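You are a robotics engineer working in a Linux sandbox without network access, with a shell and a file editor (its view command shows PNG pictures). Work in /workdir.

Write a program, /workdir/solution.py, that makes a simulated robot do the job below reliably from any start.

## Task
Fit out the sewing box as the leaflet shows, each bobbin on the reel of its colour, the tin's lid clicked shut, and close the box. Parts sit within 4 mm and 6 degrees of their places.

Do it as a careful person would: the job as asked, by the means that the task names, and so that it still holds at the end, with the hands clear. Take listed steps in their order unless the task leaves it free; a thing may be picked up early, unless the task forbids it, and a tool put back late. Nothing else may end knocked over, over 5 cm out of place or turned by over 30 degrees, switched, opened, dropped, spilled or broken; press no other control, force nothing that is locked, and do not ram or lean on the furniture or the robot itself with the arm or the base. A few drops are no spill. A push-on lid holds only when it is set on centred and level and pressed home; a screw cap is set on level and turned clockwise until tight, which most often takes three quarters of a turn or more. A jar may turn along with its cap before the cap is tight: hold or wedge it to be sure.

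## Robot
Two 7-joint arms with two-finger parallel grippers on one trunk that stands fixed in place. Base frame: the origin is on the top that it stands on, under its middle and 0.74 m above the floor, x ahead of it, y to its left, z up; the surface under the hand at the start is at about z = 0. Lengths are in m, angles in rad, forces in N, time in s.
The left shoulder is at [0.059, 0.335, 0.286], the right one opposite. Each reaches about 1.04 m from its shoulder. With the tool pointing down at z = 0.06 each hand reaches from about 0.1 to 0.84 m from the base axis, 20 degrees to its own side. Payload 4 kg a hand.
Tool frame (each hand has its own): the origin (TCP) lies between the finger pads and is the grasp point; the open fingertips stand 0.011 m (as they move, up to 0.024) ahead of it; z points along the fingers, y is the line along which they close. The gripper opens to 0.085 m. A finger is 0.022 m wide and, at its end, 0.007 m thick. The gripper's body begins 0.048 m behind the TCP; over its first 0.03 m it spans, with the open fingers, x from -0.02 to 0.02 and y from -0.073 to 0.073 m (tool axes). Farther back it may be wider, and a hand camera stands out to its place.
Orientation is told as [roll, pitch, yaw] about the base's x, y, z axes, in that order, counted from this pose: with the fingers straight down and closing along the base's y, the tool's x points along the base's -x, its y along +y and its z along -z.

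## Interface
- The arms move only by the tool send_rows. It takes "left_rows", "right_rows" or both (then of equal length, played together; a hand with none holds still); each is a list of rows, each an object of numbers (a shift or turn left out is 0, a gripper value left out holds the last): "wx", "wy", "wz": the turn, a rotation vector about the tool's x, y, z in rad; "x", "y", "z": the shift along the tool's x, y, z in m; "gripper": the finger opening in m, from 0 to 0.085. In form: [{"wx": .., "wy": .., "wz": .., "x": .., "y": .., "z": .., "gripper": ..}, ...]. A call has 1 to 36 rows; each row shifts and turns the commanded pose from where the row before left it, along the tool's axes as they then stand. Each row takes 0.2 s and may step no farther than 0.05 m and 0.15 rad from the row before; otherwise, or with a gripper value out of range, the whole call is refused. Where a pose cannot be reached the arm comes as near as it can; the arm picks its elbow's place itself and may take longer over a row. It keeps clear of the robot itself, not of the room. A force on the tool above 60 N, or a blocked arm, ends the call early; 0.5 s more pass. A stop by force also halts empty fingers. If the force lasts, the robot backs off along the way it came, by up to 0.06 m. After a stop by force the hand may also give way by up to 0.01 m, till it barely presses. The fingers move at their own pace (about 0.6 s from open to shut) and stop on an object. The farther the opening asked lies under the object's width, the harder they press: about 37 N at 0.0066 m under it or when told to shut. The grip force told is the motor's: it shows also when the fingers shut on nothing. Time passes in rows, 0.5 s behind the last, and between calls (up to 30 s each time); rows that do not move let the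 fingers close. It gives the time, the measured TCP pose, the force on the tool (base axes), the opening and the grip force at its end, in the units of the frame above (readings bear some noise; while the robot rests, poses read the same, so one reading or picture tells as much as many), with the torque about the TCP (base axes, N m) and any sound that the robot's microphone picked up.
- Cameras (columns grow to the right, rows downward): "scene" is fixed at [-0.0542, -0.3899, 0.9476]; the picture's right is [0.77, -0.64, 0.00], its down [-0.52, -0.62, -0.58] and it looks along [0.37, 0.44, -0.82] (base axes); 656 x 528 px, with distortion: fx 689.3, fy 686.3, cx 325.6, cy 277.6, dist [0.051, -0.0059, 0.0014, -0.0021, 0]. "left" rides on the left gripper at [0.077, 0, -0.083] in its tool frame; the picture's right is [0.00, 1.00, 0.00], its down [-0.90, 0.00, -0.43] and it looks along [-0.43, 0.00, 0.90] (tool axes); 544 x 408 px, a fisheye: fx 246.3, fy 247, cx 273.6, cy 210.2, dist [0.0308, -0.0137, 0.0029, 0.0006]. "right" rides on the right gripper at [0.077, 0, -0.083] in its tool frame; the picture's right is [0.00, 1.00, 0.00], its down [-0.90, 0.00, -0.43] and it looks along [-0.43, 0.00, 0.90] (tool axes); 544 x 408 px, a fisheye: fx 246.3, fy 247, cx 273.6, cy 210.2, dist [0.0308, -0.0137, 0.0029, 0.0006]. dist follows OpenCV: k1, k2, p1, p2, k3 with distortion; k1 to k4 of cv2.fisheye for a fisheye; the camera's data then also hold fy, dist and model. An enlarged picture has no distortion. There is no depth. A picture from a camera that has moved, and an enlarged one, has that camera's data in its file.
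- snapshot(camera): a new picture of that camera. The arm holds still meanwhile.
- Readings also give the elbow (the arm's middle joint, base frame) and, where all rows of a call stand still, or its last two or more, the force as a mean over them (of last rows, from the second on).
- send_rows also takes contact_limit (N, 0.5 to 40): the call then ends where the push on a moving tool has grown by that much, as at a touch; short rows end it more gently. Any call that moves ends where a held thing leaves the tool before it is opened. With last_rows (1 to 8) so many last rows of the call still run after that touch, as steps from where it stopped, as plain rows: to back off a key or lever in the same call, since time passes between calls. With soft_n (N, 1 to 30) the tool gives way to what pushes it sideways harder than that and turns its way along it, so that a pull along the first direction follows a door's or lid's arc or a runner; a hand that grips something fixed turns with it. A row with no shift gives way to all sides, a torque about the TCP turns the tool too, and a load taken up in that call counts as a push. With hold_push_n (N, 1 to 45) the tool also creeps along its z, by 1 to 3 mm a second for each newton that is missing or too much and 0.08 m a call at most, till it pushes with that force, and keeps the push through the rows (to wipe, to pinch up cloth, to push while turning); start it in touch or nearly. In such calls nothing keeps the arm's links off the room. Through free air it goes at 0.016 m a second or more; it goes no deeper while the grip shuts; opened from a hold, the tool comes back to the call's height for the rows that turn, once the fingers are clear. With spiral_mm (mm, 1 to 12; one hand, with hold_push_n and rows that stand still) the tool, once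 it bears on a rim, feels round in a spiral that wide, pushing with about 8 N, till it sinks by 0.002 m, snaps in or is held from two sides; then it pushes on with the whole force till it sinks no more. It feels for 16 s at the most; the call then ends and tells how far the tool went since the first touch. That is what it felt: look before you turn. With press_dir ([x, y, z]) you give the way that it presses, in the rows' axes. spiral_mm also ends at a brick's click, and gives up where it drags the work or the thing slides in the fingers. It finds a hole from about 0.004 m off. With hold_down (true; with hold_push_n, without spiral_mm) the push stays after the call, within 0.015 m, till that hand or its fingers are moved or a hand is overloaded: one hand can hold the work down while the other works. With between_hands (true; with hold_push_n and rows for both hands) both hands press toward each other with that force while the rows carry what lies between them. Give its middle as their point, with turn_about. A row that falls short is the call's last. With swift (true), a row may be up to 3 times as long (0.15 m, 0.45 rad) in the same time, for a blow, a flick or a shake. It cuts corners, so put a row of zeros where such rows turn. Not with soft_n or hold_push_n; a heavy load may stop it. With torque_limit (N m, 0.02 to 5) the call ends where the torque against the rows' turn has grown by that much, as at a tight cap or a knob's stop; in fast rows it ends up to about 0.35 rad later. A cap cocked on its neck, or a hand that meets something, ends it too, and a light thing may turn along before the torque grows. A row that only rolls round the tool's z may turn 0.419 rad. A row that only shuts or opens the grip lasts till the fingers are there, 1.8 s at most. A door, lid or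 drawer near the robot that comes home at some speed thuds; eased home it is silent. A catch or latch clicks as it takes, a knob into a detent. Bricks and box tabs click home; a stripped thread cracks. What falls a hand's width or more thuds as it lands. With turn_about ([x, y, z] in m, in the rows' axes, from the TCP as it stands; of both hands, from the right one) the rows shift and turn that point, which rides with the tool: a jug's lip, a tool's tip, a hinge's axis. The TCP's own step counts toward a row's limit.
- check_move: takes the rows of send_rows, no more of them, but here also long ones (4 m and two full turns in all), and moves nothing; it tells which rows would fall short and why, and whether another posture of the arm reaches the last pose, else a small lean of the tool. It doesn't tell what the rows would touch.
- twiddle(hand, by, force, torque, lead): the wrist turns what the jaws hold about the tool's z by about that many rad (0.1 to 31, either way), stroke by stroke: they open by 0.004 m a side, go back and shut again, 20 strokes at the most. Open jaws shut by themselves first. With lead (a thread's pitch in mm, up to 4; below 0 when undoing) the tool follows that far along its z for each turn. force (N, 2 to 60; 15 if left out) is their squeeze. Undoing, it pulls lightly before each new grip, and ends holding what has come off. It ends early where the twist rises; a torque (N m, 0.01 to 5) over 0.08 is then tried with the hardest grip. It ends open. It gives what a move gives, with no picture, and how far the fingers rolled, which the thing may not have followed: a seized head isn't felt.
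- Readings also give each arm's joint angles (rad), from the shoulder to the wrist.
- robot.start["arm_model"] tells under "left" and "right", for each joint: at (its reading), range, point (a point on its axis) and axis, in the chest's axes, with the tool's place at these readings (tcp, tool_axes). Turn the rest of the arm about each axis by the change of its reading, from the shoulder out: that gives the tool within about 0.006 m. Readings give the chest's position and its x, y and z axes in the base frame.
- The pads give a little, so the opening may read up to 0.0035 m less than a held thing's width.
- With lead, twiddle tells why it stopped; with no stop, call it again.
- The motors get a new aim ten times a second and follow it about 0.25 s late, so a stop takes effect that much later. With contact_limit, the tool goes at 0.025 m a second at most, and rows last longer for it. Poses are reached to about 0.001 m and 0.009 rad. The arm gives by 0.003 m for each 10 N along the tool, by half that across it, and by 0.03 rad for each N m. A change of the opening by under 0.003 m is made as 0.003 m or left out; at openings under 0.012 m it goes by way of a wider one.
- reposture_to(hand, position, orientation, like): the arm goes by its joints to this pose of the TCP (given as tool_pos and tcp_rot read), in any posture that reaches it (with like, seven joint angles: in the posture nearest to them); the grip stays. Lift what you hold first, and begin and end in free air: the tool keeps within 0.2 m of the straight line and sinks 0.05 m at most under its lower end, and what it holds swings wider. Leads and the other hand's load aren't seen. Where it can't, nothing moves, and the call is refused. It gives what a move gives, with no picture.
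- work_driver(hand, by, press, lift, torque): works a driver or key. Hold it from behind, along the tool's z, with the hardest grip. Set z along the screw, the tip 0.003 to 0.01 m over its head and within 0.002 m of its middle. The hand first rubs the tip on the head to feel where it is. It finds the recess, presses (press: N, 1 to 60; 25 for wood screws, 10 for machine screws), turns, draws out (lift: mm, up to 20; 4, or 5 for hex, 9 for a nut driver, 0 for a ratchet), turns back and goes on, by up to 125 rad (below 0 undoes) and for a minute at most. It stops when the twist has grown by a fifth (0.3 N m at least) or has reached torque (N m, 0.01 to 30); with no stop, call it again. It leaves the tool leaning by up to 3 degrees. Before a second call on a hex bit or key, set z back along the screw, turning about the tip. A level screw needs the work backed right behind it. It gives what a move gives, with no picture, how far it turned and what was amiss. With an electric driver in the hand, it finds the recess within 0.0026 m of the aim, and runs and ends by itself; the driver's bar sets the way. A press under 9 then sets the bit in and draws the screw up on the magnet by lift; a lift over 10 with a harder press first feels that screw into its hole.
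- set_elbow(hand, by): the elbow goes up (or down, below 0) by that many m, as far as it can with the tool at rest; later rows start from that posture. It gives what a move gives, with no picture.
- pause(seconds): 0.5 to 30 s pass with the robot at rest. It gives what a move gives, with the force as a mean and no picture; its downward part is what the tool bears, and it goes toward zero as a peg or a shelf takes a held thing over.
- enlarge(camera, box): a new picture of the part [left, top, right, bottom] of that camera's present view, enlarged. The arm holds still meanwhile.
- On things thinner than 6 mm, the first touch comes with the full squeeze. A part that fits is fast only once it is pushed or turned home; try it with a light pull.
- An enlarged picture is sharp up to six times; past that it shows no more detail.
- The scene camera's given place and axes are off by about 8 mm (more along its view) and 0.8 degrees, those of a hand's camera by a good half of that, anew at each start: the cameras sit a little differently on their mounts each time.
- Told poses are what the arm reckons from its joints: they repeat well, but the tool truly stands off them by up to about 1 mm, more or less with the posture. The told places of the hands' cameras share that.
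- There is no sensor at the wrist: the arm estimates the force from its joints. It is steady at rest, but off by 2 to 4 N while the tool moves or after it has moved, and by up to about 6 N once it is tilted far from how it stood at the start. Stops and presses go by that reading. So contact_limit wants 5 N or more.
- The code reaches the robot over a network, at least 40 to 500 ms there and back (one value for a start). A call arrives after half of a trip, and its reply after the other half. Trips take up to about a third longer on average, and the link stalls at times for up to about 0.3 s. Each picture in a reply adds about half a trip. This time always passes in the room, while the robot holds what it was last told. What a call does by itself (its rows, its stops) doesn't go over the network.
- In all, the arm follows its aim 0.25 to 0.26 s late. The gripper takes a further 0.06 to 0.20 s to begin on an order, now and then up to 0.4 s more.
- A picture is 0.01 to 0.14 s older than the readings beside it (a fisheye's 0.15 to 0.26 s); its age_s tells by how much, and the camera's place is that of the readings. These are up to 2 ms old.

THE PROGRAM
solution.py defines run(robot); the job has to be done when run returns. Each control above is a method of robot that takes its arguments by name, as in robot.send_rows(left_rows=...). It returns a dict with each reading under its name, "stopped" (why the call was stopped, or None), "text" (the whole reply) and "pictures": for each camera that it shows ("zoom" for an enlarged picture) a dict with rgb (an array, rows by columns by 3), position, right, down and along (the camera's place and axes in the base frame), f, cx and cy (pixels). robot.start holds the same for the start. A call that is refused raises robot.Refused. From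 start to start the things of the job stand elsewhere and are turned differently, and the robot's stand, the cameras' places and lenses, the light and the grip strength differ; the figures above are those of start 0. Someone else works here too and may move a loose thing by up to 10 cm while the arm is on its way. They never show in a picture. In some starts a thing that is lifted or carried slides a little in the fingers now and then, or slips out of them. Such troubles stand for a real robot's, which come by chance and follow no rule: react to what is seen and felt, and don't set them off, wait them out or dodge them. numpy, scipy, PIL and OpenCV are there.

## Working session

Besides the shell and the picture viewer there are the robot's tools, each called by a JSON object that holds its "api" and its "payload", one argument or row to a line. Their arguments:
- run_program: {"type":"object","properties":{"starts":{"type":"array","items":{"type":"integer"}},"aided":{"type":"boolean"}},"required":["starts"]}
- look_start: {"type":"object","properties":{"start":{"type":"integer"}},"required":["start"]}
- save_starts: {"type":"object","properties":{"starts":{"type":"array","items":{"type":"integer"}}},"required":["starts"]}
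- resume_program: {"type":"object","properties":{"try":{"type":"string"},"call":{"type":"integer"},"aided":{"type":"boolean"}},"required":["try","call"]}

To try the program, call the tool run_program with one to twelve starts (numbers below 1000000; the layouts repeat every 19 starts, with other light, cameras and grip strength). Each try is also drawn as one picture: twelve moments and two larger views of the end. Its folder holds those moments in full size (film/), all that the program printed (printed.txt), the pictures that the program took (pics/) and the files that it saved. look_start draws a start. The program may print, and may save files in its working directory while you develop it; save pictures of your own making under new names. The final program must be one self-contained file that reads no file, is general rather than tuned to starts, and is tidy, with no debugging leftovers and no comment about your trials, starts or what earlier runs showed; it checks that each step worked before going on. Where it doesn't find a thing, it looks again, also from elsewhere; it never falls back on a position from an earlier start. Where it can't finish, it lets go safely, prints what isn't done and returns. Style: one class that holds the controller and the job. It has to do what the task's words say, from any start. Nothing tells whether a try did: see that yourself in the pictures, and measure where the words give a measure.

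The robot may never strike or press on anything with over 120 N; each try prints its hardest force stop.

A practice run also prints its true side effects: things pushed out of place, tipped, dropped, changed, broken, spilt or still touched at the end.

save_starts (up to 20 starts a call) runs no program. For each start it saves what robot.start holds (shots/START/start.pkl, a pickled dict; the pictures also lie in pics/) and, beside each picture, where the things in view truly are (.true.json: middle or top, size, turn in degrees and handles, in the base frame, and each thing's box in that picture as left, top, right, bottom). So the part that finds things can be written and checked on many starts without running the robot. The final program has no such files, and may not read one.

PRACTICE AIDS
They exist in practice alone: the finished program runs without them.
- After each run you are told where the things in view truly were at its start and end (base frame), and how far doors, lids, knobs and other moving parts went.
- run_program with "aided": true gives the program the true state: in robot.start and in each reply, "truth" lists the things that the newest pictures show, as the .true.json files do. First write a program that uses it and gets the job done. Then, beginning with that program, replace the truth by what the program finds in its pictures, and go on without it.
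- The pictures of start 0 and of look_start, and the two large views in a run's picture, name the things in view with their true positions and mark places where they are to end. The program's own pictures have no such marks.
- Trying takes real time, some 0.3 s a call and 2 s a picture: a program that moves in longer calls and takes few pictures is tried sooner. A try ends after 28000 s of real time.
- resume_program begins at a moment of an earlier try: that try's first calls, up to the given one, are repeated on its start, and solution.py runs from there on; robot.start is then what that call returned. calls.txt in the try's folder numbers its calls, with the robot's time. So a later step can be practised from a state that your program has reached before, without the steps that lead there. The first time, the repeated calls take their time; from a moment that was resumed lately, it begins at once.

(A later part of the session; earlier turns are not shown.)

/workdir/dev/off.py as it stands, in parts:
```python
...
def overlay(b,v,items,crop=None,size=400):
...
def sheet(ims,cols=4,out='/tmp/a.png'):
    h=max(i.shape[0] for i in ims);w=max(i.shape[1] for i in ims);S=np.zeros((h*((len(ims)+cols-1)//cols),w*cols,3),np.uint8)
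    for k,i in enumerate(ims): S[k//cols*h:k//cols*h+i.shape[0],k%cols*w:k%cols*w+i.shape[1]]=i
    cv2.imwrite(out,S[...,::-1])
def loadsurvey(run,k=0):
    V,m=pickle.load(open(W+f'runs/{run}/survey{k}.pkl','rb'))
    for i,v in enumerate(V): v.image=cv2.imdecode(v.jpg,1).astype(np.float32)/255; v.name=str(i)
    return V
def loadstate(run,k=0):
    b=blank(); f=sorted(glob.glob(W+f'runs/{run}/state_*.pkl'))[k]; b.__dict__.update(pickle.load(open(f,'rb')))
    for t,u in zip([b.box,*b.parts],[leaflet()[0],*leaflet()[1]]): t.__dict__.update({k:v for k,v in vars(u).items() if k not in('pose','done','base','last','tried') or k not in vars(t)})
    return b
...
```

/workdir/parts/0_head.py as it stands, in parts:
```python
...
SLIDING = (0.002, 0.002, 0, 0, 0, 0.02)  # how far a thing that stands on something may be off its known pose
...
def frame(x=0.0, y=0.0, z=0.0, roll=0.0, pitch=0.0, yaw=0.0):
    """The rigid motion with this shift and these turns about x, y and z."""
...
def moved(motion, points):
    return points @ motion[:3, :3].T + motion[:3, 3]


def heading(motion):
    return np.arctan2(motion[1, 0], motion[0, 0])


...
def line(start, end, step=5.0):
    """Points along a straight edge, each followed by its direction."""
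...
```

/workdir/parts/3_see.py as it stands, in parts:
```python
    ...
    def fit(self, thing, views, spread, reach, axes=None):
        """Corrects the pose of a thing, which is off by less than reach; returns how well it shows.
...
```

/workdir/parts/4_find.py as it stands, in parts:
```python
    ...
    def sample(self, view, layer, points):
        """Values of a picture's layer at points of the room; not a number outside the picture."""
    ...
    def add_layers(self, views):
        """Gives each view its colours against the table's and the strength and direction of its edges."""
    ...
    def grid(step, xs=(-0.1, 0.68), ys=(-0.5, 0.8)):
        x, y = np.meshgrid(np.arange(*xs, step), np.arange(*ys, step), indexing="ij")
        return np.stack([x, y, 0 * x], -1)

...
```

```bash
cd /workdir; for r in runs/017_*; do echo "## $r"; grep -B1 "TROUBLE.*\(fell short\|stopped\)" $r/log.txt | grep -v "^--\|TROUBLE" | sed 's/hand out of reach, approached as far as the arm can//; s/F \[[^]]*\]//' | cut -c1-330 | head -4; done; grep "round\|guess\|examined\|TROUBLE\|===" runs/017_start9/log.txt | cut -c1-120
```

```text
## runs/017_start1
   [728.2] r 10  [ 0.4766 -0.0356  0.139   0.      0.     -0.892 ]  w 0.0182 J [ 3.1 -1.2  1.6  1.2]  right : row 1 (row 1: joint 1 at its end (1 is at the shoulder); short by 0.016 m and 0.052 rad)
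   [846.0] l 4  [ 0.2273  0.1761  0.0887 -0.028   0.124   3.135 ]  w 0.0175 J [-0.1  0.8 -1.5  1.2]  left : row 2 (row 2: joint 4 at its end (1 is at the shoulder); short by 0.013 m and 0.017 rad)
## runs/017_start13
   [496.6] r 9  [ 0.3608 -0.0403  0.1532 -0.002  -0.002  -1.557 ]  w 0.0052 J [ 3.1 -1.   1.6  1. ]  right : row 2 (row 2: joint 1 at its end (1 is at the shoulder); short by 0.018 m and 0.017 rad)
## runs/017_start14
## runs/017_start3
   [658.6] r 9  [ 0.4813 -0.0614  0.3502  0.003   0.003  -0.304 ]  w 0.0852 J [ 3.1 -0.8  1.7  0.8]  right : row 4 (row 4: joint 1 at its end (1 is at the shoulder); short by 0.012 m and 0.0 rad)
   [784.9] r 9  [ 0.4806 -0.0619  0.3502  0.      0.     -0.061 ]  w 0.0852 J [ 3.1 -0.8  1.7  0.8]  right : row 4 (row 4: joint 1 at its end (1 is at the shoulder); short by 0.012 m and 0.017 rad)
   [1115.3] r 9  [ 0.4806 -0.0631  0.35    0.      0.     -0.304 ]  w 0.0852 J [ 3.1 -0.8  1.6  0.9]  right : row 4 (row 4: joint 1 at its end (1 is at the shoulder); short by 0.012 m and 0.0 rad)
   [1245.2] r 9  [ 0.4803 -0.0614  0.3505  0.001   0.002  -0.056 ]  w 0.0852 J [ 3.1 -0.8  1.6  0.9]  right : row 4 (row 4: joint 1 at its end (1 is at the shoulder); short by 0.012 m and 0.0 rad)
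## runs/017_start6
   [671.1] l 35  [ 0.4009  0.1927  0.3089 -0.007  -0.178   1.691 ]  w 0.0341 J [-0.3  1.  -1.9 -2.2]  left : row 26 (row 26: joint 6, 7 at its end (1 is at the shoulder); short by 0.005 m and 0.035 rad)
   [1056.0] r 9  [ 0.4802 -0.0607  0.3498  0.003   0.005  -0.307 ]  w 0.0847 J [ 3.1 -0.8  1.7  0.8]  right : row 4 (row 4: joint 1 at its end (1 is at the shoulder); short by 0.011 m and 0.0 rad)
   [1345.7] r 9  [ 0.4613  0.1448  0.0323 -0.004  -0.393  -3.6632]  w 0.04 J [ 0.9  1.1  0.5 -0.8] STOP row 9 (right hand): the force on the tool passed its limit at 60 N (the readings are from after the stop) stops so far: 1, the hardest at 60 N
## runs/017_start9
  round pincushion 0.88 0.15 [ 0.5386 -0.093 ]
  round yellow reel 0.84 0.16 [0.1253 0.1739]
  round red reel 0.8 0.08 [0.4614 0.0366]
  round blue reel 0.78 0.07 [0.4451 0.1982]
  round purple reel 0.78 0.02 [ 0.418  -0.0602]
  round green reel 0.78 0.01 [ 0.1755 -0.0521]
  round button tin 0.74 0.0 [ 0.4243 -0.1971]
  round needle case 0.66 0.46 [ 0.1843 -0.1296]
  round tin lid 0.58 0.14 [ 0.4077 -0.1164]
  round green bobbin 0.54 0.24 [0.4653 0.1003]
  round purple bobbin 0.52 0.37 [ 0.0226 -0.1702]
  round yellow bobbin 0.46 0.11 [0.1419 0.0169]
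  round red bobbin 0.43 0.25 [ 0.2165 -0.2134]
  round blue bobbin 0.41 0.15 [0.1522 0.1146]
  round thimble 0.29 0.18 [0.4916 0.231 ]
  guess purple bobbin 0.36 [  23. -170.    6.] 0.01
  guess purple bobbin 0.27 [152. 114.   6.] 0.01
  examined purple bobbin 0.18 0.64 0.13 0.42 [152. 114.   5.] 0.02
  examined purple bobbin 0.13 0.66 0.13 0.4 [152. 114.   5.] 3.12
  examined purple bobbin 0.05 0.35 0.11 0.2 [161. 115.   5.] 0.16
  examined purple bobbin 0.05 0.35 0.07 0.18 [156. 114.  10.] 2.12
  examined purple bobbin 0.05 0.33 0.1 0.19 [156. 114.  10.] 1.03
  examined needle case 0.38 0.53 0.51 0.49 [ 184. -130.   29.] 0.0
  examined needle case 0.21 0.5 0.51 0.43 [ 184. -130.   24.] 3.14
  examined needle case 0.13 0.42 0.4 0.34 [ 196. -136.   34.] 0.7
  examined needle case 0.12 0.4 0.3 0.3 [ 172. -122.   34.] 0.73
  examined needle case 0.1 0.37 0.38 0.29 [ 198. -137.   30.] 2.44
  examined thimble 0.26 0.4 0.52 0.38 [491. 231.  11.] 0.02
  examined thimble 0.13 0.27 0.51 0.23 [491. 230.  10.] 1.98
  examined thimble 0.11 0.24 0.52 0.21 [493. 232.  10.] 1.93
  examined thimble 0.1 0.2 0.54 0.17 [493. 233.   7.] 1.66
  examined thimble 0.09 0.21 0.5 0.17 [493. 230.   8.] 3.05
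=== long divider t=217.5 real=386
=== left short divider t=258.7 real=415
=== right short divider t=318.4 real=460
=== peg rail t=375.8 real=502
=== red reel t=417.1 real=530
=== yellow reel t=449.2 real=553
=== green reel t=489.0 real=581
=== blue reel t=522.9 real=607
=== purple reel t=561.9 real=635
=== red bobbin t=611.4 real=669
=== yellow bobbin t=640.9 real=694
=== green bobbin t=669.5 real=719
=== blue bobbin t=697.3 real=744
=== purple bobbin t=740.9 real=790
  TROUBLE the purple bobbin isn't where it was 
=== purple bobbin t=751.7 real=796
  guess purple bobbin 0.24 [335. 140.  65.] 0.0
  examined purple bobbin 0.24 0.64 0.21 0.48 [335. 141.  66.] 0.03
  examined purple bobbin 0.19 0.65 0.26 0.46 [335. 141.  66.] 3.11
  examined purple bobbin 0.07 0.37 0.12 0.21 [335. 141.  67.] 1.26
  examined purple bobbin 0.06 0.31 0.14 0.19 [337. 143.  72.] 2.11
  examined purple bobbin 0.06 0.38 0.13 0.23 [335. 142.  67.] 1.05
=== needle case t=821.3 real=856
=== thimble t=850.9 real=879
=== pincushion t=888.2 real=910
=== button tin t=939.7 real=959
=== tin lid t=973.9 real=987
=== box lid t=1012.9 real=1021
=== end t=1077.6 real=1072
```

```bash
cd /workdir && f() { grep -B$2 -m1 "TROUBLE.*fell short" runs/$1/log.txt | grep "^   \[\|check" | sed 's/F \[[^]]*\]//; s/  */ /g' | cut -c1-125; echo; }; f 017_start3 22; f 017_start1 24; f 017_start13 16;  f 017_start6 14
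```

```text
 check right ok
 [624.7] r 18 [ 0.0697 -0.1393 0.1601 0.002 0.003 -2.594 ] w 0.0852 J [ 1.3 -0. -0.2 -0. ] 
 [631.5] r 26 [ 0.3006 -0.5499 0.3483 0. 0. -1.3 ] w 0.0852 J [ 1.4 -0.8 1.1 0.7] 
 [633.1] l 4 [ 0.4506 0.4996 0.3499 0. -0.005 1.049 ] w 0.0848 J [-0.3 0.3 0.1 -0. ] 
 [636.5] l 12 [ 0.3297 0.5602 0.3504 -0.002 0.005 2.454 ] w 0.0848 J [-0.4 0.1 0.3 -0. ] 
 [639.7] l 10 [ 0.2799 0.2496 0.3494 -0.002 0.006 3.5502] w 0.0848 J [-0.8 -0.3 -0.8 -0.2] 
 [643.7] l 15 [ 0.4196 0.3502 0.3497 0.004 -0.002 1.817 ] w 0.0848 J [-0.7 0.2 -0.8 0.1] 
 [647.4] l 13 [ 0.45 0.2199 0.35 -0.002 0.004 0.351 ] w 0.0848 J [-0.5 0.4 -1.1 0.4] 
 [649.9] l 7 [ 0.2499 0.1001 0.3496 -0.002 -0.002 0.253 ] w 0.0848 J [-0.5 -0. -1.3 -0. ] 
 [653.6] l 12 [0.3499 0.5198 0.3501 0.002 0. 1.199 ] w 0.0848 J [-0.8 0.1 -0.2 0. ] 
 [656.6] r 11 [ 0.4804 -0.199 0.3501 0.002 0.001 -0.347 ] w 0.0852 J [ 2.6 -0.8 1.5 0.8] 
 [658.6] r 9 [ 0.4813 -0.0614 0.3502 0.003 0.003 -0.304 ] w 0.0852 J [ 3.1 -0.8 1.7 0.8] right hand out of reach, approached 

 [702.2] l 13 [0.3328 0.0917 0.1002 0.002 0.005 1.305 ] w 0.0205 J [ 0.3 0.5 -0.5 0.4] 
 [705.3] l 12 {'contac': 9} [0.333 0.0922 0.0854 0.002 0.005 1.305 ] w 0.0205 J [ 0.4 0.5 -0.5 0.4] 
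 [707.2] l 2 [0.3329 0.0922 0.0854 0.002 0.005 1.305 ] w 0.0287 J [ 0.4 0.5 -0.5 0.4] 
 [709.3] l 7 [0.333 0.0924 0.1648 0. 0.005 1.305 ] w 0.0287 J [ 0.3 0.4 -0.6 0.3] 
 [713.6] l 13 [ 0.3498 0.5192 0.3511 -0.002 -0.004 1.201 ] w 0.0287 J [-0.7 0.1 -0.1 0. ] 
 check right ok
 [718.2] r 18 [ 0.4888 -0.049 0.1271 -0. -0.004 -0.937 ] w 0.0304 J [ 3.1 -1. 1.9 1. ] 
 [719.8] r 3 [ 0.4902 -0.0503 0.1037 -0.002 -0.002 -0.947 ] w 0.0304 J [ 3.1 -1.1 1.9 1. ] 
 [723.0] r 13 {'contac': 7} [ 0.4904 -0.0505 0.0478 0. -0.002 -0.947 ] w 0.0304 J [ 3.1 -1.2 1.9 1.2] 
 [724.3] r 2 [ 0.4905 -0.0505 0.0479 0. -0.002 -0.947 ] w 0.0182 J [ 3.1 -1.2 1.9 1.2] 
 [726.8] r 8 [ 0.4902 -0.05 0.1381 0. -0.002 -0.947 ] w 0.0182 J [ 3. -1.1 1.8 1.1] 
 [728.2] r 10 [ 0.4766 -0.0356 0.139 0. 0. -0.892 ] w 0.0182 J [ 3.1 -1.2 1.6 1.2] right hand out of reach, approached as far

 [483.2] l 21 [ 0.3515 0.52 0.35 -0. 0.004 1.195 ] w 0.0852 J [-0.3 0.1 0.3 -0. ] 
 check right ok
 [486.8] r 14 [ 0.3636 -0.0931 0.1403 0.002 -0.003 -1.602 ] w 0.018 J [ 3. -0.6 2.1 0.7] 
 [488.2] r 3 [ 0.3656 -0.0949 0.1154 0.002 -0.002 -1.602 ] w 0.018 J [ 3.1 -0.7 2.1 0.7] 
 [491.4] r 13 {'contac': 7} [ 0.3653 -0.0948 0.0604 0.002 -0.002 -1.602 ] w 0.018 J [ 3.1 -0.9 2.1 1. ] 
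 [492.8] r 2 [ 0.3655 -0.0947 0.0605 0.002 -0.002 -1.602 ] w 0.0052 J [ 3.1 -0.9 2.1 1. ] 
 [495.2] r 8 [ 0.3656 -0.095 0.1504 0.003 -0.002 -1.602 ] w 0.0052 J [ 2.9 -0.7 1.9 0.8] 
 [496.6] r 9 [ 0.3608 -0.0403 0.1532 -0.002 -0.002 -1.557 ] w 0.0052 J [ 3.1 -1. 1.6 1. ] right hand out of reach, approached

 [642.6] l 3 [ 0.4487 0.0222 0.0722 -0.005 0.817 1.863 ] w 0.0381 J [ 0.3 0.7 0.1 -2. ] 
 [645.8] l 13 {'contac': 7} [ 0.4605 -0.0164 0.0348 -0.005 0.817 1.863 ] w 0.0381 J [ 0.4 0.9 0.1 -2.1] 
 [647.1] l 2 [ 0.4604 -0.0164 0.0347 -0.005 0.817 1.863 ] w 0.026 J [ 0.4 0.9 0.1 -2.1] 
 [649.5] l 8 [ 0.4469 0.0296 0.1052 -0.005 0.817 1.863 ] w 0.026 J [ 0.4 0.6 0.1 -1.9] 
 [656.8] l 33 [ 0.3259 -0.1291 0.139 -0.003 -0.754 4.4542] w 0.026 J [ 0. 0.9 -1.1 -2.7] 
 [659.0] l 6 [ 0.3251 -0.1286 0.0464 -0.005 -0.747 4.4542] w 0.026 J [ 0.1 1.1 -0.9 -2.5] 
 [662.2] l 13 {'contac': 7} [ 0.3258 -0.1286 0.0347 -0.007 -0.747 4.4542] w 0.026 J [ 0.1 1.1 -0.9 -2.5] 
 [663.3] l 2 [ 0.3258 -0.1286 0.0347 -0.007 -0.747 4.4542] w 0.0337 J [ 0.1 1.1 -0.9 -2.5] 
 [665.3] l 7 [ 0.34 -0.0766 0.0933 -0.005 -0.747 4.4542] w 0.0341 J [-0.1 1. -1.1 -2.5] 
 [671.1] l 35 [ 0.4009 0.1927 0.3089 -0.007 -0.178 1.691 ] w 0.0341 J [-0.3 1. -1.9 -2.2] left hand out of reach, approached 
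```

```bash
cd /workdir && g() { awk "/=== $2/{c++} c==$3" runs/$1/log.txt | awk 'NR>1 && /^===/{exit} {print}' | sed 's/F \[[^]]*\]//; s/J \[[^]]*\]//; s/  */ /g' | cut -c1-135; }; g 017_start6 pincushion 1 | grep -v "^ \[\|box\|lower" | head -24;  g 017_start14 pincushion 1 | grep -v "lower" | tail -16; g 017_start1 thimble 1 | grep -v "lower\|box" | sed -n '8,40p'
```

```text
=== pincushion t=1169.1 real=1157
 plan pincushion right [ 0.458 0.145 0.03 0. 0. -3.665] [ 0.24 0.26 0.039 0. 0. -3.868] 2.55
 routes 1 2
 check right ok
 fit#112 pincushion [ 1.4 -1.1 0. 0. 0. 0. ] [0.44] at [459.6 143.7 0. ] -75.0
 fit#113 pincushion [-0.3 0.1 0. 0. 0. 0. ] [0.31] at [459.4 143.9 0. ] -75.0
 fit#114 pincushion [0.1 0.1 0.3 0.4 2.7 0. ] [0.29] at [239.1 258.7 104.3] -86.34
 grip 0.29 0.34 [ 0.1 -0.2 -0.4] [-0.002 -0.002 -0. ]
 fit#116 pincushion [ 0.6 0.1 -0.3 1.1 -8. 0. ] [0.32] at [241.9 261.3 11. ] -86.63
 grip 0.32 0.4 [ 1.8 -1.7 16.3] [-0.07 -0.068 -0. ]
 SLID
 rise 21.4 [2.5 0.1]
 fit#117 pincushion [ 0. -0.2 -0.6 -0. -2.3 0. ] [0.31] at [242.4 256.4 77.1] -86.56
 grip 0.31 0.37 [0.5 0.1 1.5] [-0.141 -0.139 -0.001]
 SLID
 fit#119 pincushion [ 0.2 0.2 -0.1 -0.2 2.2 0. ] [0.33] at [240.6 260.9 27.3] -86.56
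 grip 0.33 0.39 [ 0.3 -0.5 0.4] [-0.026 -0.025 0. ]
 rise 19.4 [0.4 1.7]
 fit#120 pincushion [-0.1 0.4 0.7 1. -4.1 0. ] [0.43] at [238.8 261.3 86.5] -86.56
 grip 0.43 0.48 [-0.4 -0.1 -0.6] [ 0.004 0.002 -0. ]
 fit#122 pincushion [ 0.5 0.4 -0.5 0.4 5.9 0. ] [0.32] at [240.9 258.6 27.6] -86.94
 grip 0.32 0.37 [ 0.1 -0.7 0.3] [-0.004 -0.004 -0. ]
 rise 19.5 [ 0.2 -0.2]
 fit#123 pincushion [-0.4 0.1 0.4 -0.1 2.1 0. ] [0.47] at [239.7 260.2 86.7] -86.82
 [897.3] r 7 {'contac': 9} [ 0.2692 0.2733 0.0782 0.002 -0.002 -0.859 ] w 0.0396 
 [900.8] r 13 [ 0.2687 0.2736 0.0778 0.002 -0.002 -0.857 ] w 0.0396 
 [907.0] r 27 {'contac': 9} [ 0.2699 0.2733 0.0401 0.002 -0.002 -0.857 ] w 0.0396 
 fit#107 pincushion [ 0.6 -0.2 -0.5 -1.4 -10.9 0. ] [0.2] at [269.2 272.7 8.7] -94.27
 grip 0.2 0.36 [-0.4 0.1 -3.8] [ 0.031 0.029 -0. ]
 SLID
 rise -2.8 [0.1 0.3]
 [909.5] r 2 [ 0.2697 0.2733 0.039 0. -0.011 -0.857 ] w 0.0536 
 [911.7] r 7 [ 0.269 0.274 0.1191 0. -0.011 -0.857 ] w 0.0536 
 fit#108 pincushion [ 1. 1.3 0. 0. 0. -0. ] [0.4] at [270.2 273.7 8.2] -94.22
 placed [0.9 1.4 0. ]
 TROUBLE the pincushion doesn't sit in its place 
 [913.6] r 2 [ 0.2691 0.2739 0.1189 0. -0.011 -0.857 ] w 0.0615 
 [915.9] r 7 [ 0.2688 0.2741 0.1987 0. -0.011 -0.857 ] w 0.0615 
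 [917.6] r 5 [ 0.2698 0.2737 0.3368 -0.002 -0.003 -0.857 ] w 0.0615 right hand out of reach, approached as far as the arm can: row 4 (r
 [922.3] r reposture [ 0.4198 -0.28 0.3805 0.003 0.002 -0.796 ] w 0.0615 
 [792.5] l 3 [ 0.468 0.3072 0.0914 0.002 -0.253 1.307 ] w 0.0287 
 [795.7] l 13 {'contac': 7} [ 0.472 0.3199 0.0374 0.002 -0.253 1.307 ] w 0.0287 
 [797.0] l 2 [ 0.4721 0.3199 0.0375 0.002 -0.253 1.307 ] w 0.0175 
 fit#101 thimble [-0.5 0.4 0. 0. 0. -0. ] [0.57] at [471.4 319.8 -0. ] -195.0
 [799.5] l 8 [ 0.4679 0.3046 0.1256 0.002 -0.253 1.307 ] w 0.0175 
 [803.7] l 17 [ 0.2278 0.183 0.1421 0. -0.249 3.14 ] w 0.0175 
 fit#102 thimble [-0.5 0.1 -0.1 -1.2 -1.7 0. ] [0.67] at [227.8 182.3 104.8] -89.99
 grip 0.67 0.72 [-0.5 -0.1 0.2] [-0.001 0.002 0. ]
 [806.8] l 7 [ 0.2281 0.1834 0.066 0. -0.249 3.14 ] w 0.0175 
 [808.8] l 7 {'contac': 9} [ 0.2288 0.1841 0.0576 0.009 -0.251 3.138 ] w 0.0175 
 [812.1] l 13 [ 0.2299 0.1836 0.0576 0.009 -0.251 3.137 ] w 0.0175 
 [814.7] l 10 {'contac': 9} [ 0.2287 0.1836 0.0453 0. -0.25 3.14 ] w 0.0175 
 fit#104 thimble [0. 0. 0. 0. 0. 0.] [0.] at [229.1 183. 7.8] -90.01
 grip 0.0 0.49 [-1.2 0.6 14.2] [-0. 0.2 -0. ]
 SLID
 rise 16.5 [-1.2 0.4]
 [817.3] l 7 [ 0.2286 0.1837 0.0797 -0.002 -0.255 3.14 ] w 0.0175 
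 fit#105 thimble [ 0.1 -0.2 -0.3 0.1 0.5 0. ] [0.19] at [227.8 183.9 56.7] -90.0
 grip 0.19 0.52 [ -4.9 -0.5 -13.2] [ 0.001 0.205 -0. ]
 SLID
 [819.5] l 5 [ 0.2233 0.1836 0.0711 0.002 -0.016 3.1412] w 0.0175 left hand out of reach, approached as far as the arm can: row 3 (row 
 [824.5] l 11 {'contac': 9} [ 0.2245 0.1823 0.0681 -0.005 0.023 3.1432] w 0.0175 left hand out of reach, approached as far as the arm c
 [828.4] l 16 [ 0.2268 0.1793 0.0696 -0.021 0.061 3.1432] w 0.0175 
 [831.2] l 11 {'contac': 9} [ 0.2293 0.1755 0.0672 -0.032 0.082 3.1412] w 0.0175 
 [837.9] l 30 [ 0.2292 0.1735 0.07 -0.035 0.101 3.142 ] w 0.0175 
 [841.2] l 13 {'contac': 9} [ 0.2303 0.1729 0.0671 -0.035 0.103 3.1412] w 0.0175 
 fit#107 thimble [-0. 0.1 -0.9 0.4 -0.1 0. ] [0.42] at [237.5 173.4 31.7] -89.61
 grip 0.42 0.47 [-0.1 -0.2 0.8] [0. 0. 0.]
 rise 23.2 [ 8.1 -9.7]
 [844.0] l 7 [ 0.2297 0.1727 0.102 -0.035 0.103 3.1412] w 0.0175 
 fit#108 thimble [ 0.2 0.2 -0.7 -0. 2.5 0. ] [0.43] at [237.2 173.2 66.5] -89.61
 grip 0.43 0.48 [ 0.2 -0.2 0.7] [-0. -0.003 -0. ]
 [846.0] l 4 [ 0.2273 0.1761 0.0887 -0.028 0.124 3.135 ] w 0.0175 left hand out of reach, approached as far as the arm can: row 2 (row 
```

```bash
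cd /workdir && cat dev/mont.py; python3 - <<'E'
import cv2,numpy as np
fs=['017_start6/f112','017_start6/f113','017_start6/f114','017_start6/f116','017_start14/f108','017_start1/f101','017_start1/f102','017_start1/f104']
ims=[cv2.resize(cv2.imread(f'/workdir/runs/{f}.jpg'),(380,380),interpolation=cv2.INTER_AREA)[::-1,::-1] for f in fs]
cv2.imwrite('/tmp/a.png',np.vstack([np.hstack(ims[:4]),np.hstack(ims[4:])]))
E
```

```text
import sys
from PIL import Image, ImageDraw
def mont(files,out='/tmp/a.png',cols=3,rot=True,size=544):
    rows=(len(files)+cols-1)//cols
    W=Image.new('RGB',(size*cols,size*rows))
    for k,f in enumerate(files):
        im=Image.open(f).convert('RGB')
        if rot: im=im.rotate(180)
        if max(im.size)!=size: im=im.resize((size,im.size[1]*size//im.size[0]))
        ImageDraw.Draw(im).text((3,3),f.split('/')[-1],fill=(255,255,0))
        W.paste(im,((k%cols)*size,(k//cols)*size))
    W.save(out)
if __name__=='__main__':
    a=sys.argv[1:]; kw={}
    while '=' in a[0]:
        k,v=a.pop(0).split('='); kw[k]=v if k=='out' else int(v)
    mont(a,**kw)
```

View /tmp/a.png

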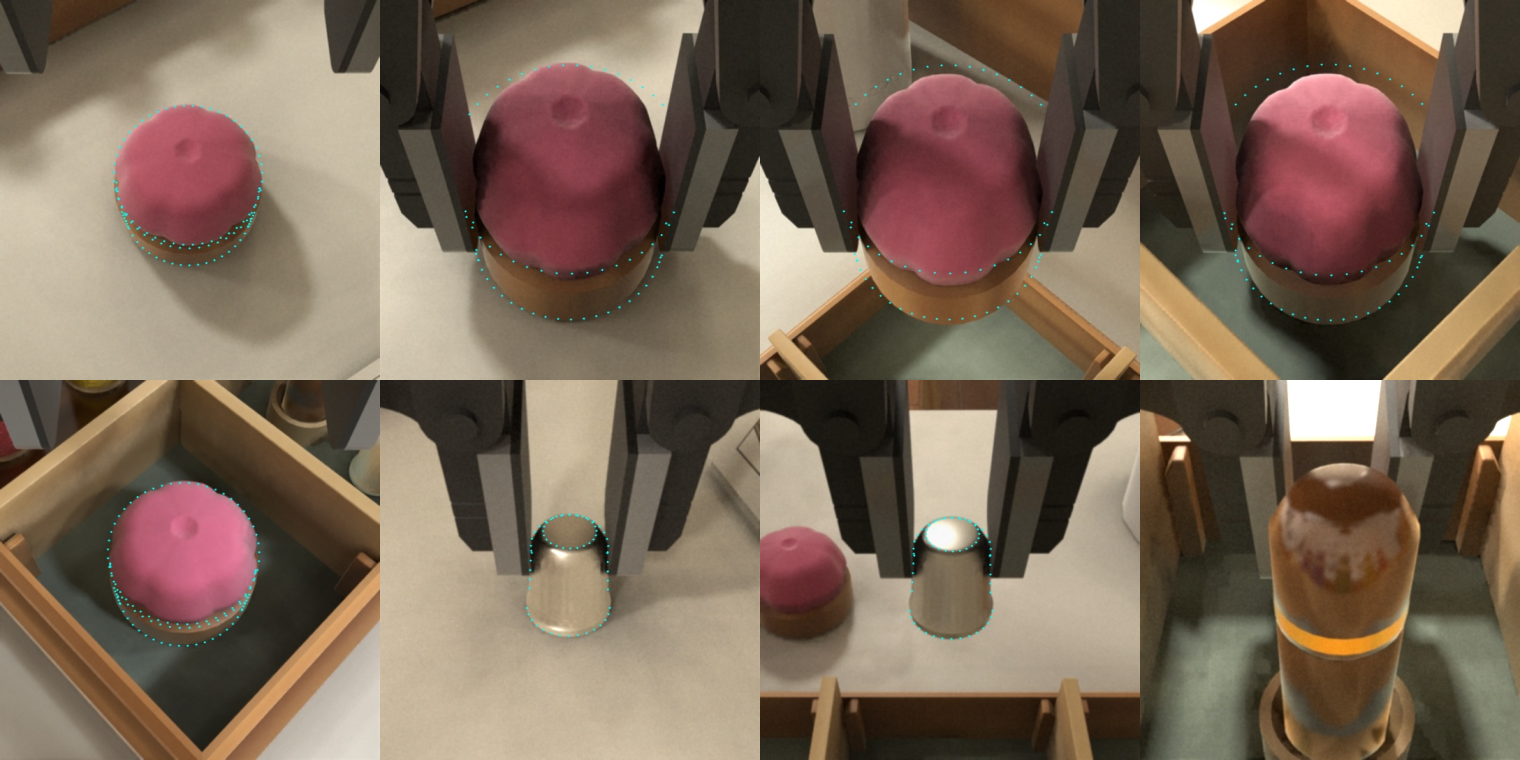

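```bash
cd /workdir && grep "guess\|examined\|TROUBLE\|survey" runs/017_start1/log.txt | awk '/slipped/{p=1} p' | head -12 | cut -c1-100; grep -B3 "thimble has slipped" runs/017_start1/log.txt | cut -c1-200; for s in 13 6 14 3; do echo "# $s"; grep -B1 "slipped" runs/017_start$s/log.txt | grep -v "TROUBLE\|^--" | sed 's/F \[[^]]*\]//; s/J \[[^]]*\]//; s/  */ /g' | cut -c1-150; awk '/=== long/{p=1} p' runs/017_start$s/log.txt | grep -A2 "guess" | grep "guess\|examined" | head -14 | cut -c1-90; done
```

```text
  TROUBLE the thimble has slipped out of the fingers 
  survey3 8 views
  guess thimble 0.28 [394. 386.   9.] 1.67
  examined thimble 0.19 0.39 0.46 0.32 [395. 389.   9.] 1.54
  examined thimble 0.15 0.32 0.44 0.26 [396. 389.  10.] 1.68
  examined thimble 0.11 0.26 0.49 0.21 [396. 390.  14.] 0.2
  examined thimble 0.11 0.26 0.41 0.21 [393. 385.   9.] 2.18
  examined thimble 0.1 0.25 0.47 0.21 [402. 391.  11.] 1.76
  survey4 3 views
  TROUBLE the thimble is out of the hands' reach 
  survey5 8 views
  guess thimble 0.27 [396. 389.   9.] 1.6
   [894.1] l 2  [ 0.4712  0.3169  0.0366 -0.002   0.251   1.312 ] F [-0.9, 1.4, 2.4] w 0.0175 J [-0.2  0.7 -0.  -0.3]  
  fit#112 thimble [-0.7  0.2  0.   0.   0.   0. ] [0.52] at [470.7 317.5  -0. ] -15.0
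   [896.5] l 8  [ 0.4759  0.3328  0.1252 -0.003   0.251   1.313 ] F [-0.9, 0.7, -0.4] w 0.0 J [-0.2  0.5  0.  -0.3] STOP row 8 (left hand): the held thing left the tool 
  TROUBLE the thimble has slipped out of the fingers 
# 13
 [206.1] l 8 [ 0.4947 0.4635 0.1083 -0.005 0.002 4.7442] w 0.0 STOP row 5 (left hand): the held thing left the tool 
 [534.8] r 8 [ 0.3673 -0.0938 0.1486 -0.002 -0.005 -4.7472] w 0.0 STOP row 7 (right hand): the held thing left the tool 
 [828.2] l 10 [ 0.2542 -0.057 0.1488 -0.002 0. 1.51 ] w 0.0 STOP row 5 (left hand): the held thing left the tool heard: thud
  guess long divider 0.43 [494. 463.  24.] 0.02
  guess peg rail 0.5 [366. -94.  34.] 0.0
  guess peg rail 0.61 [366. -97.  35.] 0.01
  guess purple reel 0.57 [ 224. -123.   22.] 0.0
# 6
 [574.9] r 11 [ 0.4299 -0.0183 0.1485 0.002 -0.005 -1.281 ] w 0.0 STOP row 6 (right hand): the held thing left the tool 
  guess blue reel 0.35 [464. -28.  13.] 1.57
  guess yellow bobbin 0.43 [448.  24.   6.] 0.0
  guess thimble 0.31 [171. -59.   9.] 1.81
  guess pincushion 0.66 [453. 150.  18.] 0.0
# 14
  guess pincushion 0.55 [269. 272.  27.] 0.35
  guess button tin 0.43 [ 332. -104.   14.] 0.01
# 3
 [588.2] l 8 [ 0.0542 -0.165 0.1357 0. -0.497 3.4032] w 0.0 STOP row 8 (left hand): the held thing left the tool heard: thud
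  guess purple reel 0.46 [   6. -178.   23.] 0.03
  guess purple reel 0.41 [   7. -177.   22.] 3.11
  guess purple reel 0.28 [  21. -169.   41.] 0.16
  guess purple reel 0.27 [  -3. -188.   25.] 2.49
  guess purple reel 0.27 [  -7. -183.   25.] 0.74
  guess purple reel 0.21 [  22. -167.   47.] 3.14
  guess purple reel 0.16 [   7. -177.   19.] 1.25
  guess purple reel 0.15 [ -17. -195.   22.] 1.96
  guess purple reel 0.15 [   9. -177.   21.] 1.98
  guess purple reel 0.15 [  13. -183.   14.] 1.64
  guess purple reel 0.46 [   8. -176.   24.] 0.08
  guess purple reel 0.41 [   7. -176.   22.] 3.1
  guess purple reel 0.29 [  -5. -186.   25.] 2.49
  guess purple reel 0.28 [  -4. -184.   25.] 0.63
```

View /workdir/runs/017_start1/film.png

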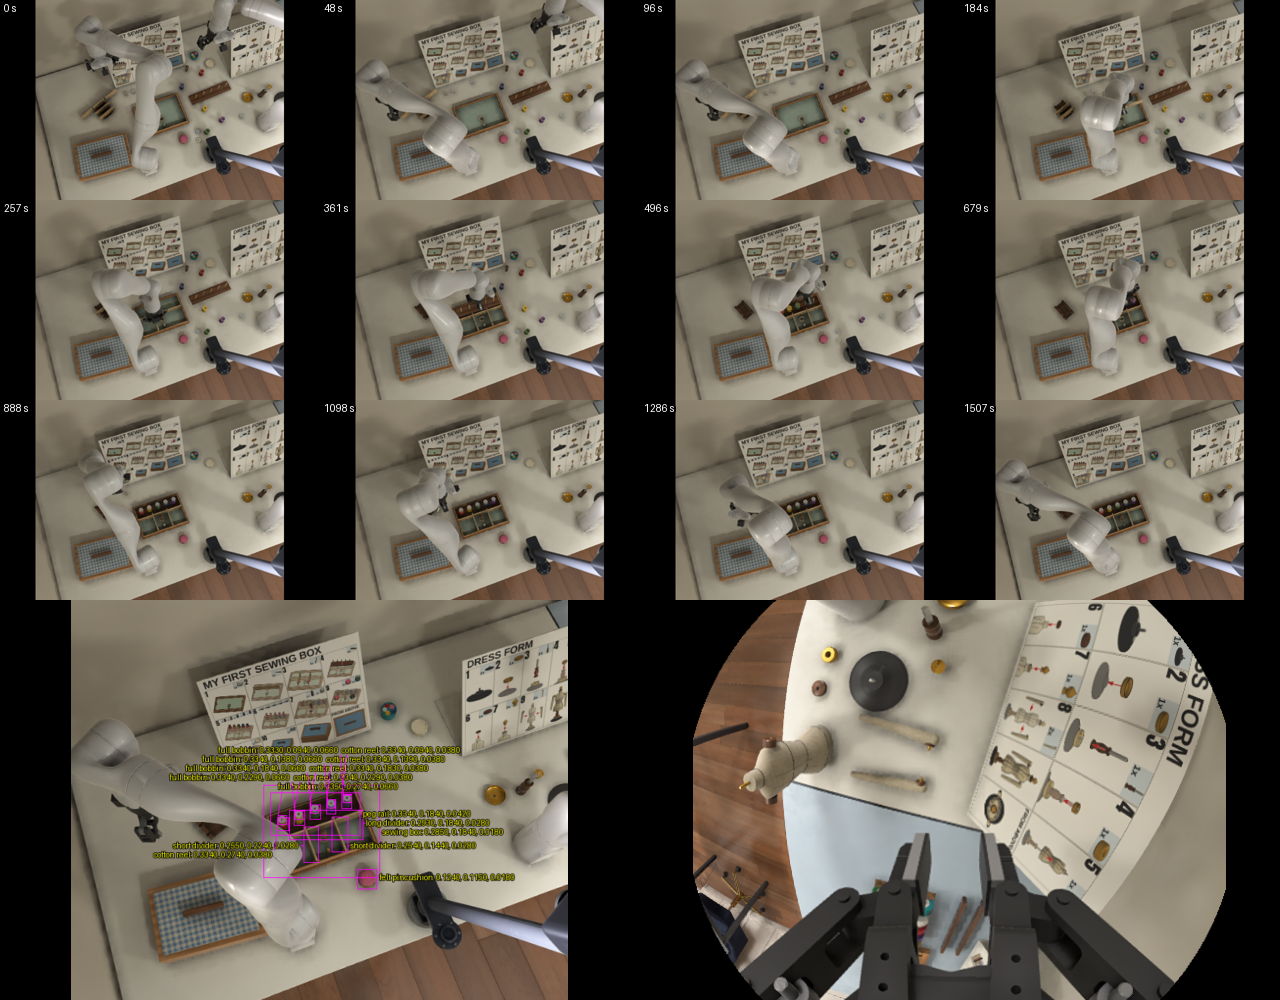

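```bash
cd /workdir && for s in 1 3 6 9 13 14; do grep "examined\|survey" runs/017_start$s/log.txt | awk -v s=$s '/examined/{n++; if(n<=2) t=t " |" substr($0,11)} /survey/{if($2<4) print s, $1, $2, t; n=0; t=""}' | sed 's/  */ /g' | cut -c1-150 | awk '{k=$5$6; if(c[k]++<2) print}'; done
```

```text
1 survey1 2 | blue bobbin 0.31 0.6 0.5 0.55 [135. 29. 7.] 0.04 | blue bobbin 0.24 0.67 0.49 0.56 [135. 29. 7.] 3.11
1 survey2 3 | needle case 0.34 0.48 0.48 0.44 [490. -49. 30.] 0.0 | needle case 0.2 0.36 0.45 0.29 [490. -51. 29.] 3.04
1 survey4 3 | thimble 0.19 0.39 0.46 0.32 [395. 389. 9.] 1.54 | thimble 0.15 0.32 0.44 0.26 [396. 389. 10.] 1.68
1 survey6 3 | thimble 0.2 0.42 0.44 0.34 [395. 389. 9.] 1.54 | thimble 0.15 0.31 0.46 0.25 [395. 389. 9.] 1.74
1 survey8 3 | thimble 0.2 0.44 0.46 0.36 [395. 389. 9.] 1.54 | thimble 0.15 0.36 0.46 0.3 [395. 389. 10.] 1.8
3 survey1 3 | needle case 0.37 0.44 0.48 0.41 [486. 185. 29.] 0.01 | needle case 0.21 0.31 0.49 0.26 [486. 185. 29.] 3.14
3 survey2 3 | thimble 0.28 0.46 0.55 0.44 [140. 76. 11.] 0.01 | thimble 0.12 0.2 0.54 0.17 [138. 75. 8.] 1.68
3 survey3 3 | right short divider 0.29 0.58 0.48 0.52 [439. 426. 27.] 0.0 | right short divider 0.27 0.57 0.5 0.48 [439. 426. 27.] 3.14
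3 survey5 0 
3 survey6 1 
3 survey22 3 | purple reel 0.06 0.41 0.02 0.2 [335. 139. 39.] 0.01 | purple reel 0.05 0.38 0.02 0.15 [335. 139. 39.] 3.12
3 survey31 3 | purple reel 0.07 0.43 0.02 0.2 [335. 139. 39.] 0.01 | purple reel 0.05 0.38 0.02 0.14 [335. 138. 39.] 3.12
6 survey1 3 | blue bobbin 0.33 0.61 0.55 0.56 [ 188. -190. 6.] 0.03 | blue bobbin 0.24 0.57 0.57 0.49 [ 187. -190. 6.] 3.12
6 survey2 2 | needle case 0.3 0.61 0.46 0.54 [104. 45. 29.] 0.0 | needle case 0.18 0.55 0.44 0.45 [104. 45. 24.] 3.14
6 survey3 2 | thimble 0.08 0.17 0.48 0.14 [128. 191. 10.] 2.17 | thimble 0.08 0.26 0.46 0.22 [122. 194. 11.] 1.41
6 survey4 3 | thimble 0.09 0.19 0.57 0.16 [383. 300. 11.] 1.94 | thimble 0.09 0.17 0.55 0.14 [385. 302. 8.] 1.97
6 survey5 3 | thimble 0.09 0.15 0.49 0.13 [384. 281. 10.] 1.66 | thimble 0.09 0.16 0.48 0.14 [385. 261. 10.] 1.65
6 survey8 3 | blue reel 0.3 0.57 0.43 0.46 [464. -28. 13.] 1.57 | blue reel 0.29 0.59 0.43 0.48 [464. -28. 12.] 1.58
6 survey10 3 | yellow bobbin 0.33 0.64 0.47 0.57 [448. 24. 6.] 0.03 | yellow bobbin 0.23 0.62 0.46 0.51 [448. 24. 6.] 3.12
6 survey12 3 | thimble 0.3 0.54 0.57 0.51 [166. -62. 11.] 0.01 | thimble 0.14 0.34 0.51 0.29 [167. -62. 10.] 2.02
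6 survey14 3 | pincushion 0.4 0.43 0.62 0.42 [453. 150. 17.] 0.05 | pincushion 0.15 0.25 0.41 0.2 [451. 148. 24.] 0.99
9 survey1 1 
9 survey2 1 
9 survey3 3 | purple bobbin 0.18 0.64 0.13 0.42 [152. 114. 5.] 0.02 | purple bobbin 0.13 0.66 0.13 0.4 [152. 114. 5.] 3.12
9 survey4 3 | needle case 0.38 0.53 0.51 0.49 [ 184. -130. 29.] 0.0 | needle case 0.21 0.5 0.51 0.43 [ 184. -130. 24.] 3.14
9 survey5 3 | thimble 0.26 0.4 0.52 0.38 [491. 231. 11.] 0.02 | thimble 0.13 0.27 0.51 0.23 [491. 230. 10.] 1.98
9 survey7 3 | purple bobbin 0.24 0.64 0.21 0.48 [335. 141. 66.] 0.03 | purple bobbin 0.19 0.65 0.26 0.46 [335. 141. 66.] 3.11
13 survey1 3 | purple bobbin 0.32 0.58 0.47 0.52 [ 288. -234. 6.] 0.01 | purple bobbin 0.23 0.6 0.49 0.5 [ 288. -234. 6.] 3.14
13 survey2 3 | needle case 0.39 0.57 0.51 0.52 [ 550. -136. 30.] 0.0 | needle case 0.2 0.53 0.47 0.44 [ 549. -136. 24.] 3.14
13 survey3 3 | thimble 0.25 0.49 0.47 0.45 [481. 277. 11.] 0.01 | thimble 0.13 0.3 0.47 0.25 [481. 276. 10.] 1.97
13 survey5 3 | long divider 0.35 0.79 0.56 0.72 [494. 463. 26.] 0.0 | long divider 0.35 0.79 0.57 0.72 [494. 463. 26.] 0.0
13 survey7 3 | peg rail 0.44 0.77 0.57 0.71 [365. -94. 35.] 0.0 | peg rail 0.44 0.77 0.57 0.71 [365. -94. 35.] 0.0
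13 survey9 3 | peg rail 0.45 0.79 0.59 0.73 [367. -96. 35.] 0.0 | peg rail 0.45 0.79 0.6 0.73 [367. -96. 35.] 0.0
13 survey11 3 | purple reel 0.38 0.61 0.37 0.52 [ 225. -122. 23.] 0.01 | purple reel 0.34 0.6 0.36 0.46 [ 225. -122. 23.] 3.13
14 survey1 3 | blue bobbin 0.33 0.56 0.55 0.52 [217. -69. 6.] 0.04 | blue bobbin 0.25 0.57 0.56 0.5 [217. -69. 6.] 3.11
14 survey2 3 | needle case 0.37 0.52 0.47 0.47 [163. -6. 30.] 0.01 | needle case 0.2 0.47 0.49 0.39 [162. -6. 25.] 3.14
14 survey4 3 | pincushion 0.34 0.38 0.49 0.35 [271. 272. 26.] 0.09 | pincushion 0.14 0.25 0.3 0.19 [272. 273. 30.] 0.96
14 survey6 3 | button tin 0.39 0.58 0.39 0.5 [ 332. -105. 15.] 0.0 | button tin 0.17 0.58 0.34 0.45 [ 332. -105. 9.] 3.14
```

```bash
cd /workdir && cat > dev/t32.py <<'E'
exec(open('/workdir/dev/off.py').read())
ims=[]
for run,k,name,pose in [('017_start14',6,'button tin',frame(.332,-.105)),('017_start6',14,'pincushion',frame(.453,.15)),('017_start1',4,'thimble',None)]:
    b=loadstate(run,-1); V=loadsurvey(run,k); t=[p for p in b.parts if p.name==name][0]
    if pose is not None: t.pose=pose; b.fit(t,V,SLIDING,0.003)
    else: t.pose=t.last
    for v in V: ims.append(overlay(b,v,[(t.shape,t.pose,[])],crop=40 if pose is not None else None,size=330))
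b=loadstate('017_start1',-1); b0=loadstate('017_start1',0); V=loadsurvey('017_start1',3)+loadsurvey('017_start1',5); p=b0.parts[1].pose; b.add_layers(V)
for z in (0.0,0.006,0.02):
    g=moved(frame(*p[:2,3],yaw=heading(p)),b.grid(0.0006,(-0.099,0.099),(-0.099,0.099))+[0,0,z])
    im=np.nanmedian(np.array([b.sample(v,v.image/b.white[v.hand],g) for v in V]),0); im=np.clip(np.nan_to_num(im)*190,0,255).astype(np.uint8).copy()
    for i in range(-9,10): cv2.line(im,(165+int(i*16.67),0),(165+int(i*16.67),6),(255,0,0)); cv2.line(im,(0,165+int(i*16.67)),(6,165+int(i*16.67)),(255,0,0))
    ims.append(im)
sheet(ims,6)
E
python3 -W ignore dev/t32.py
```

```text
(no output)
```

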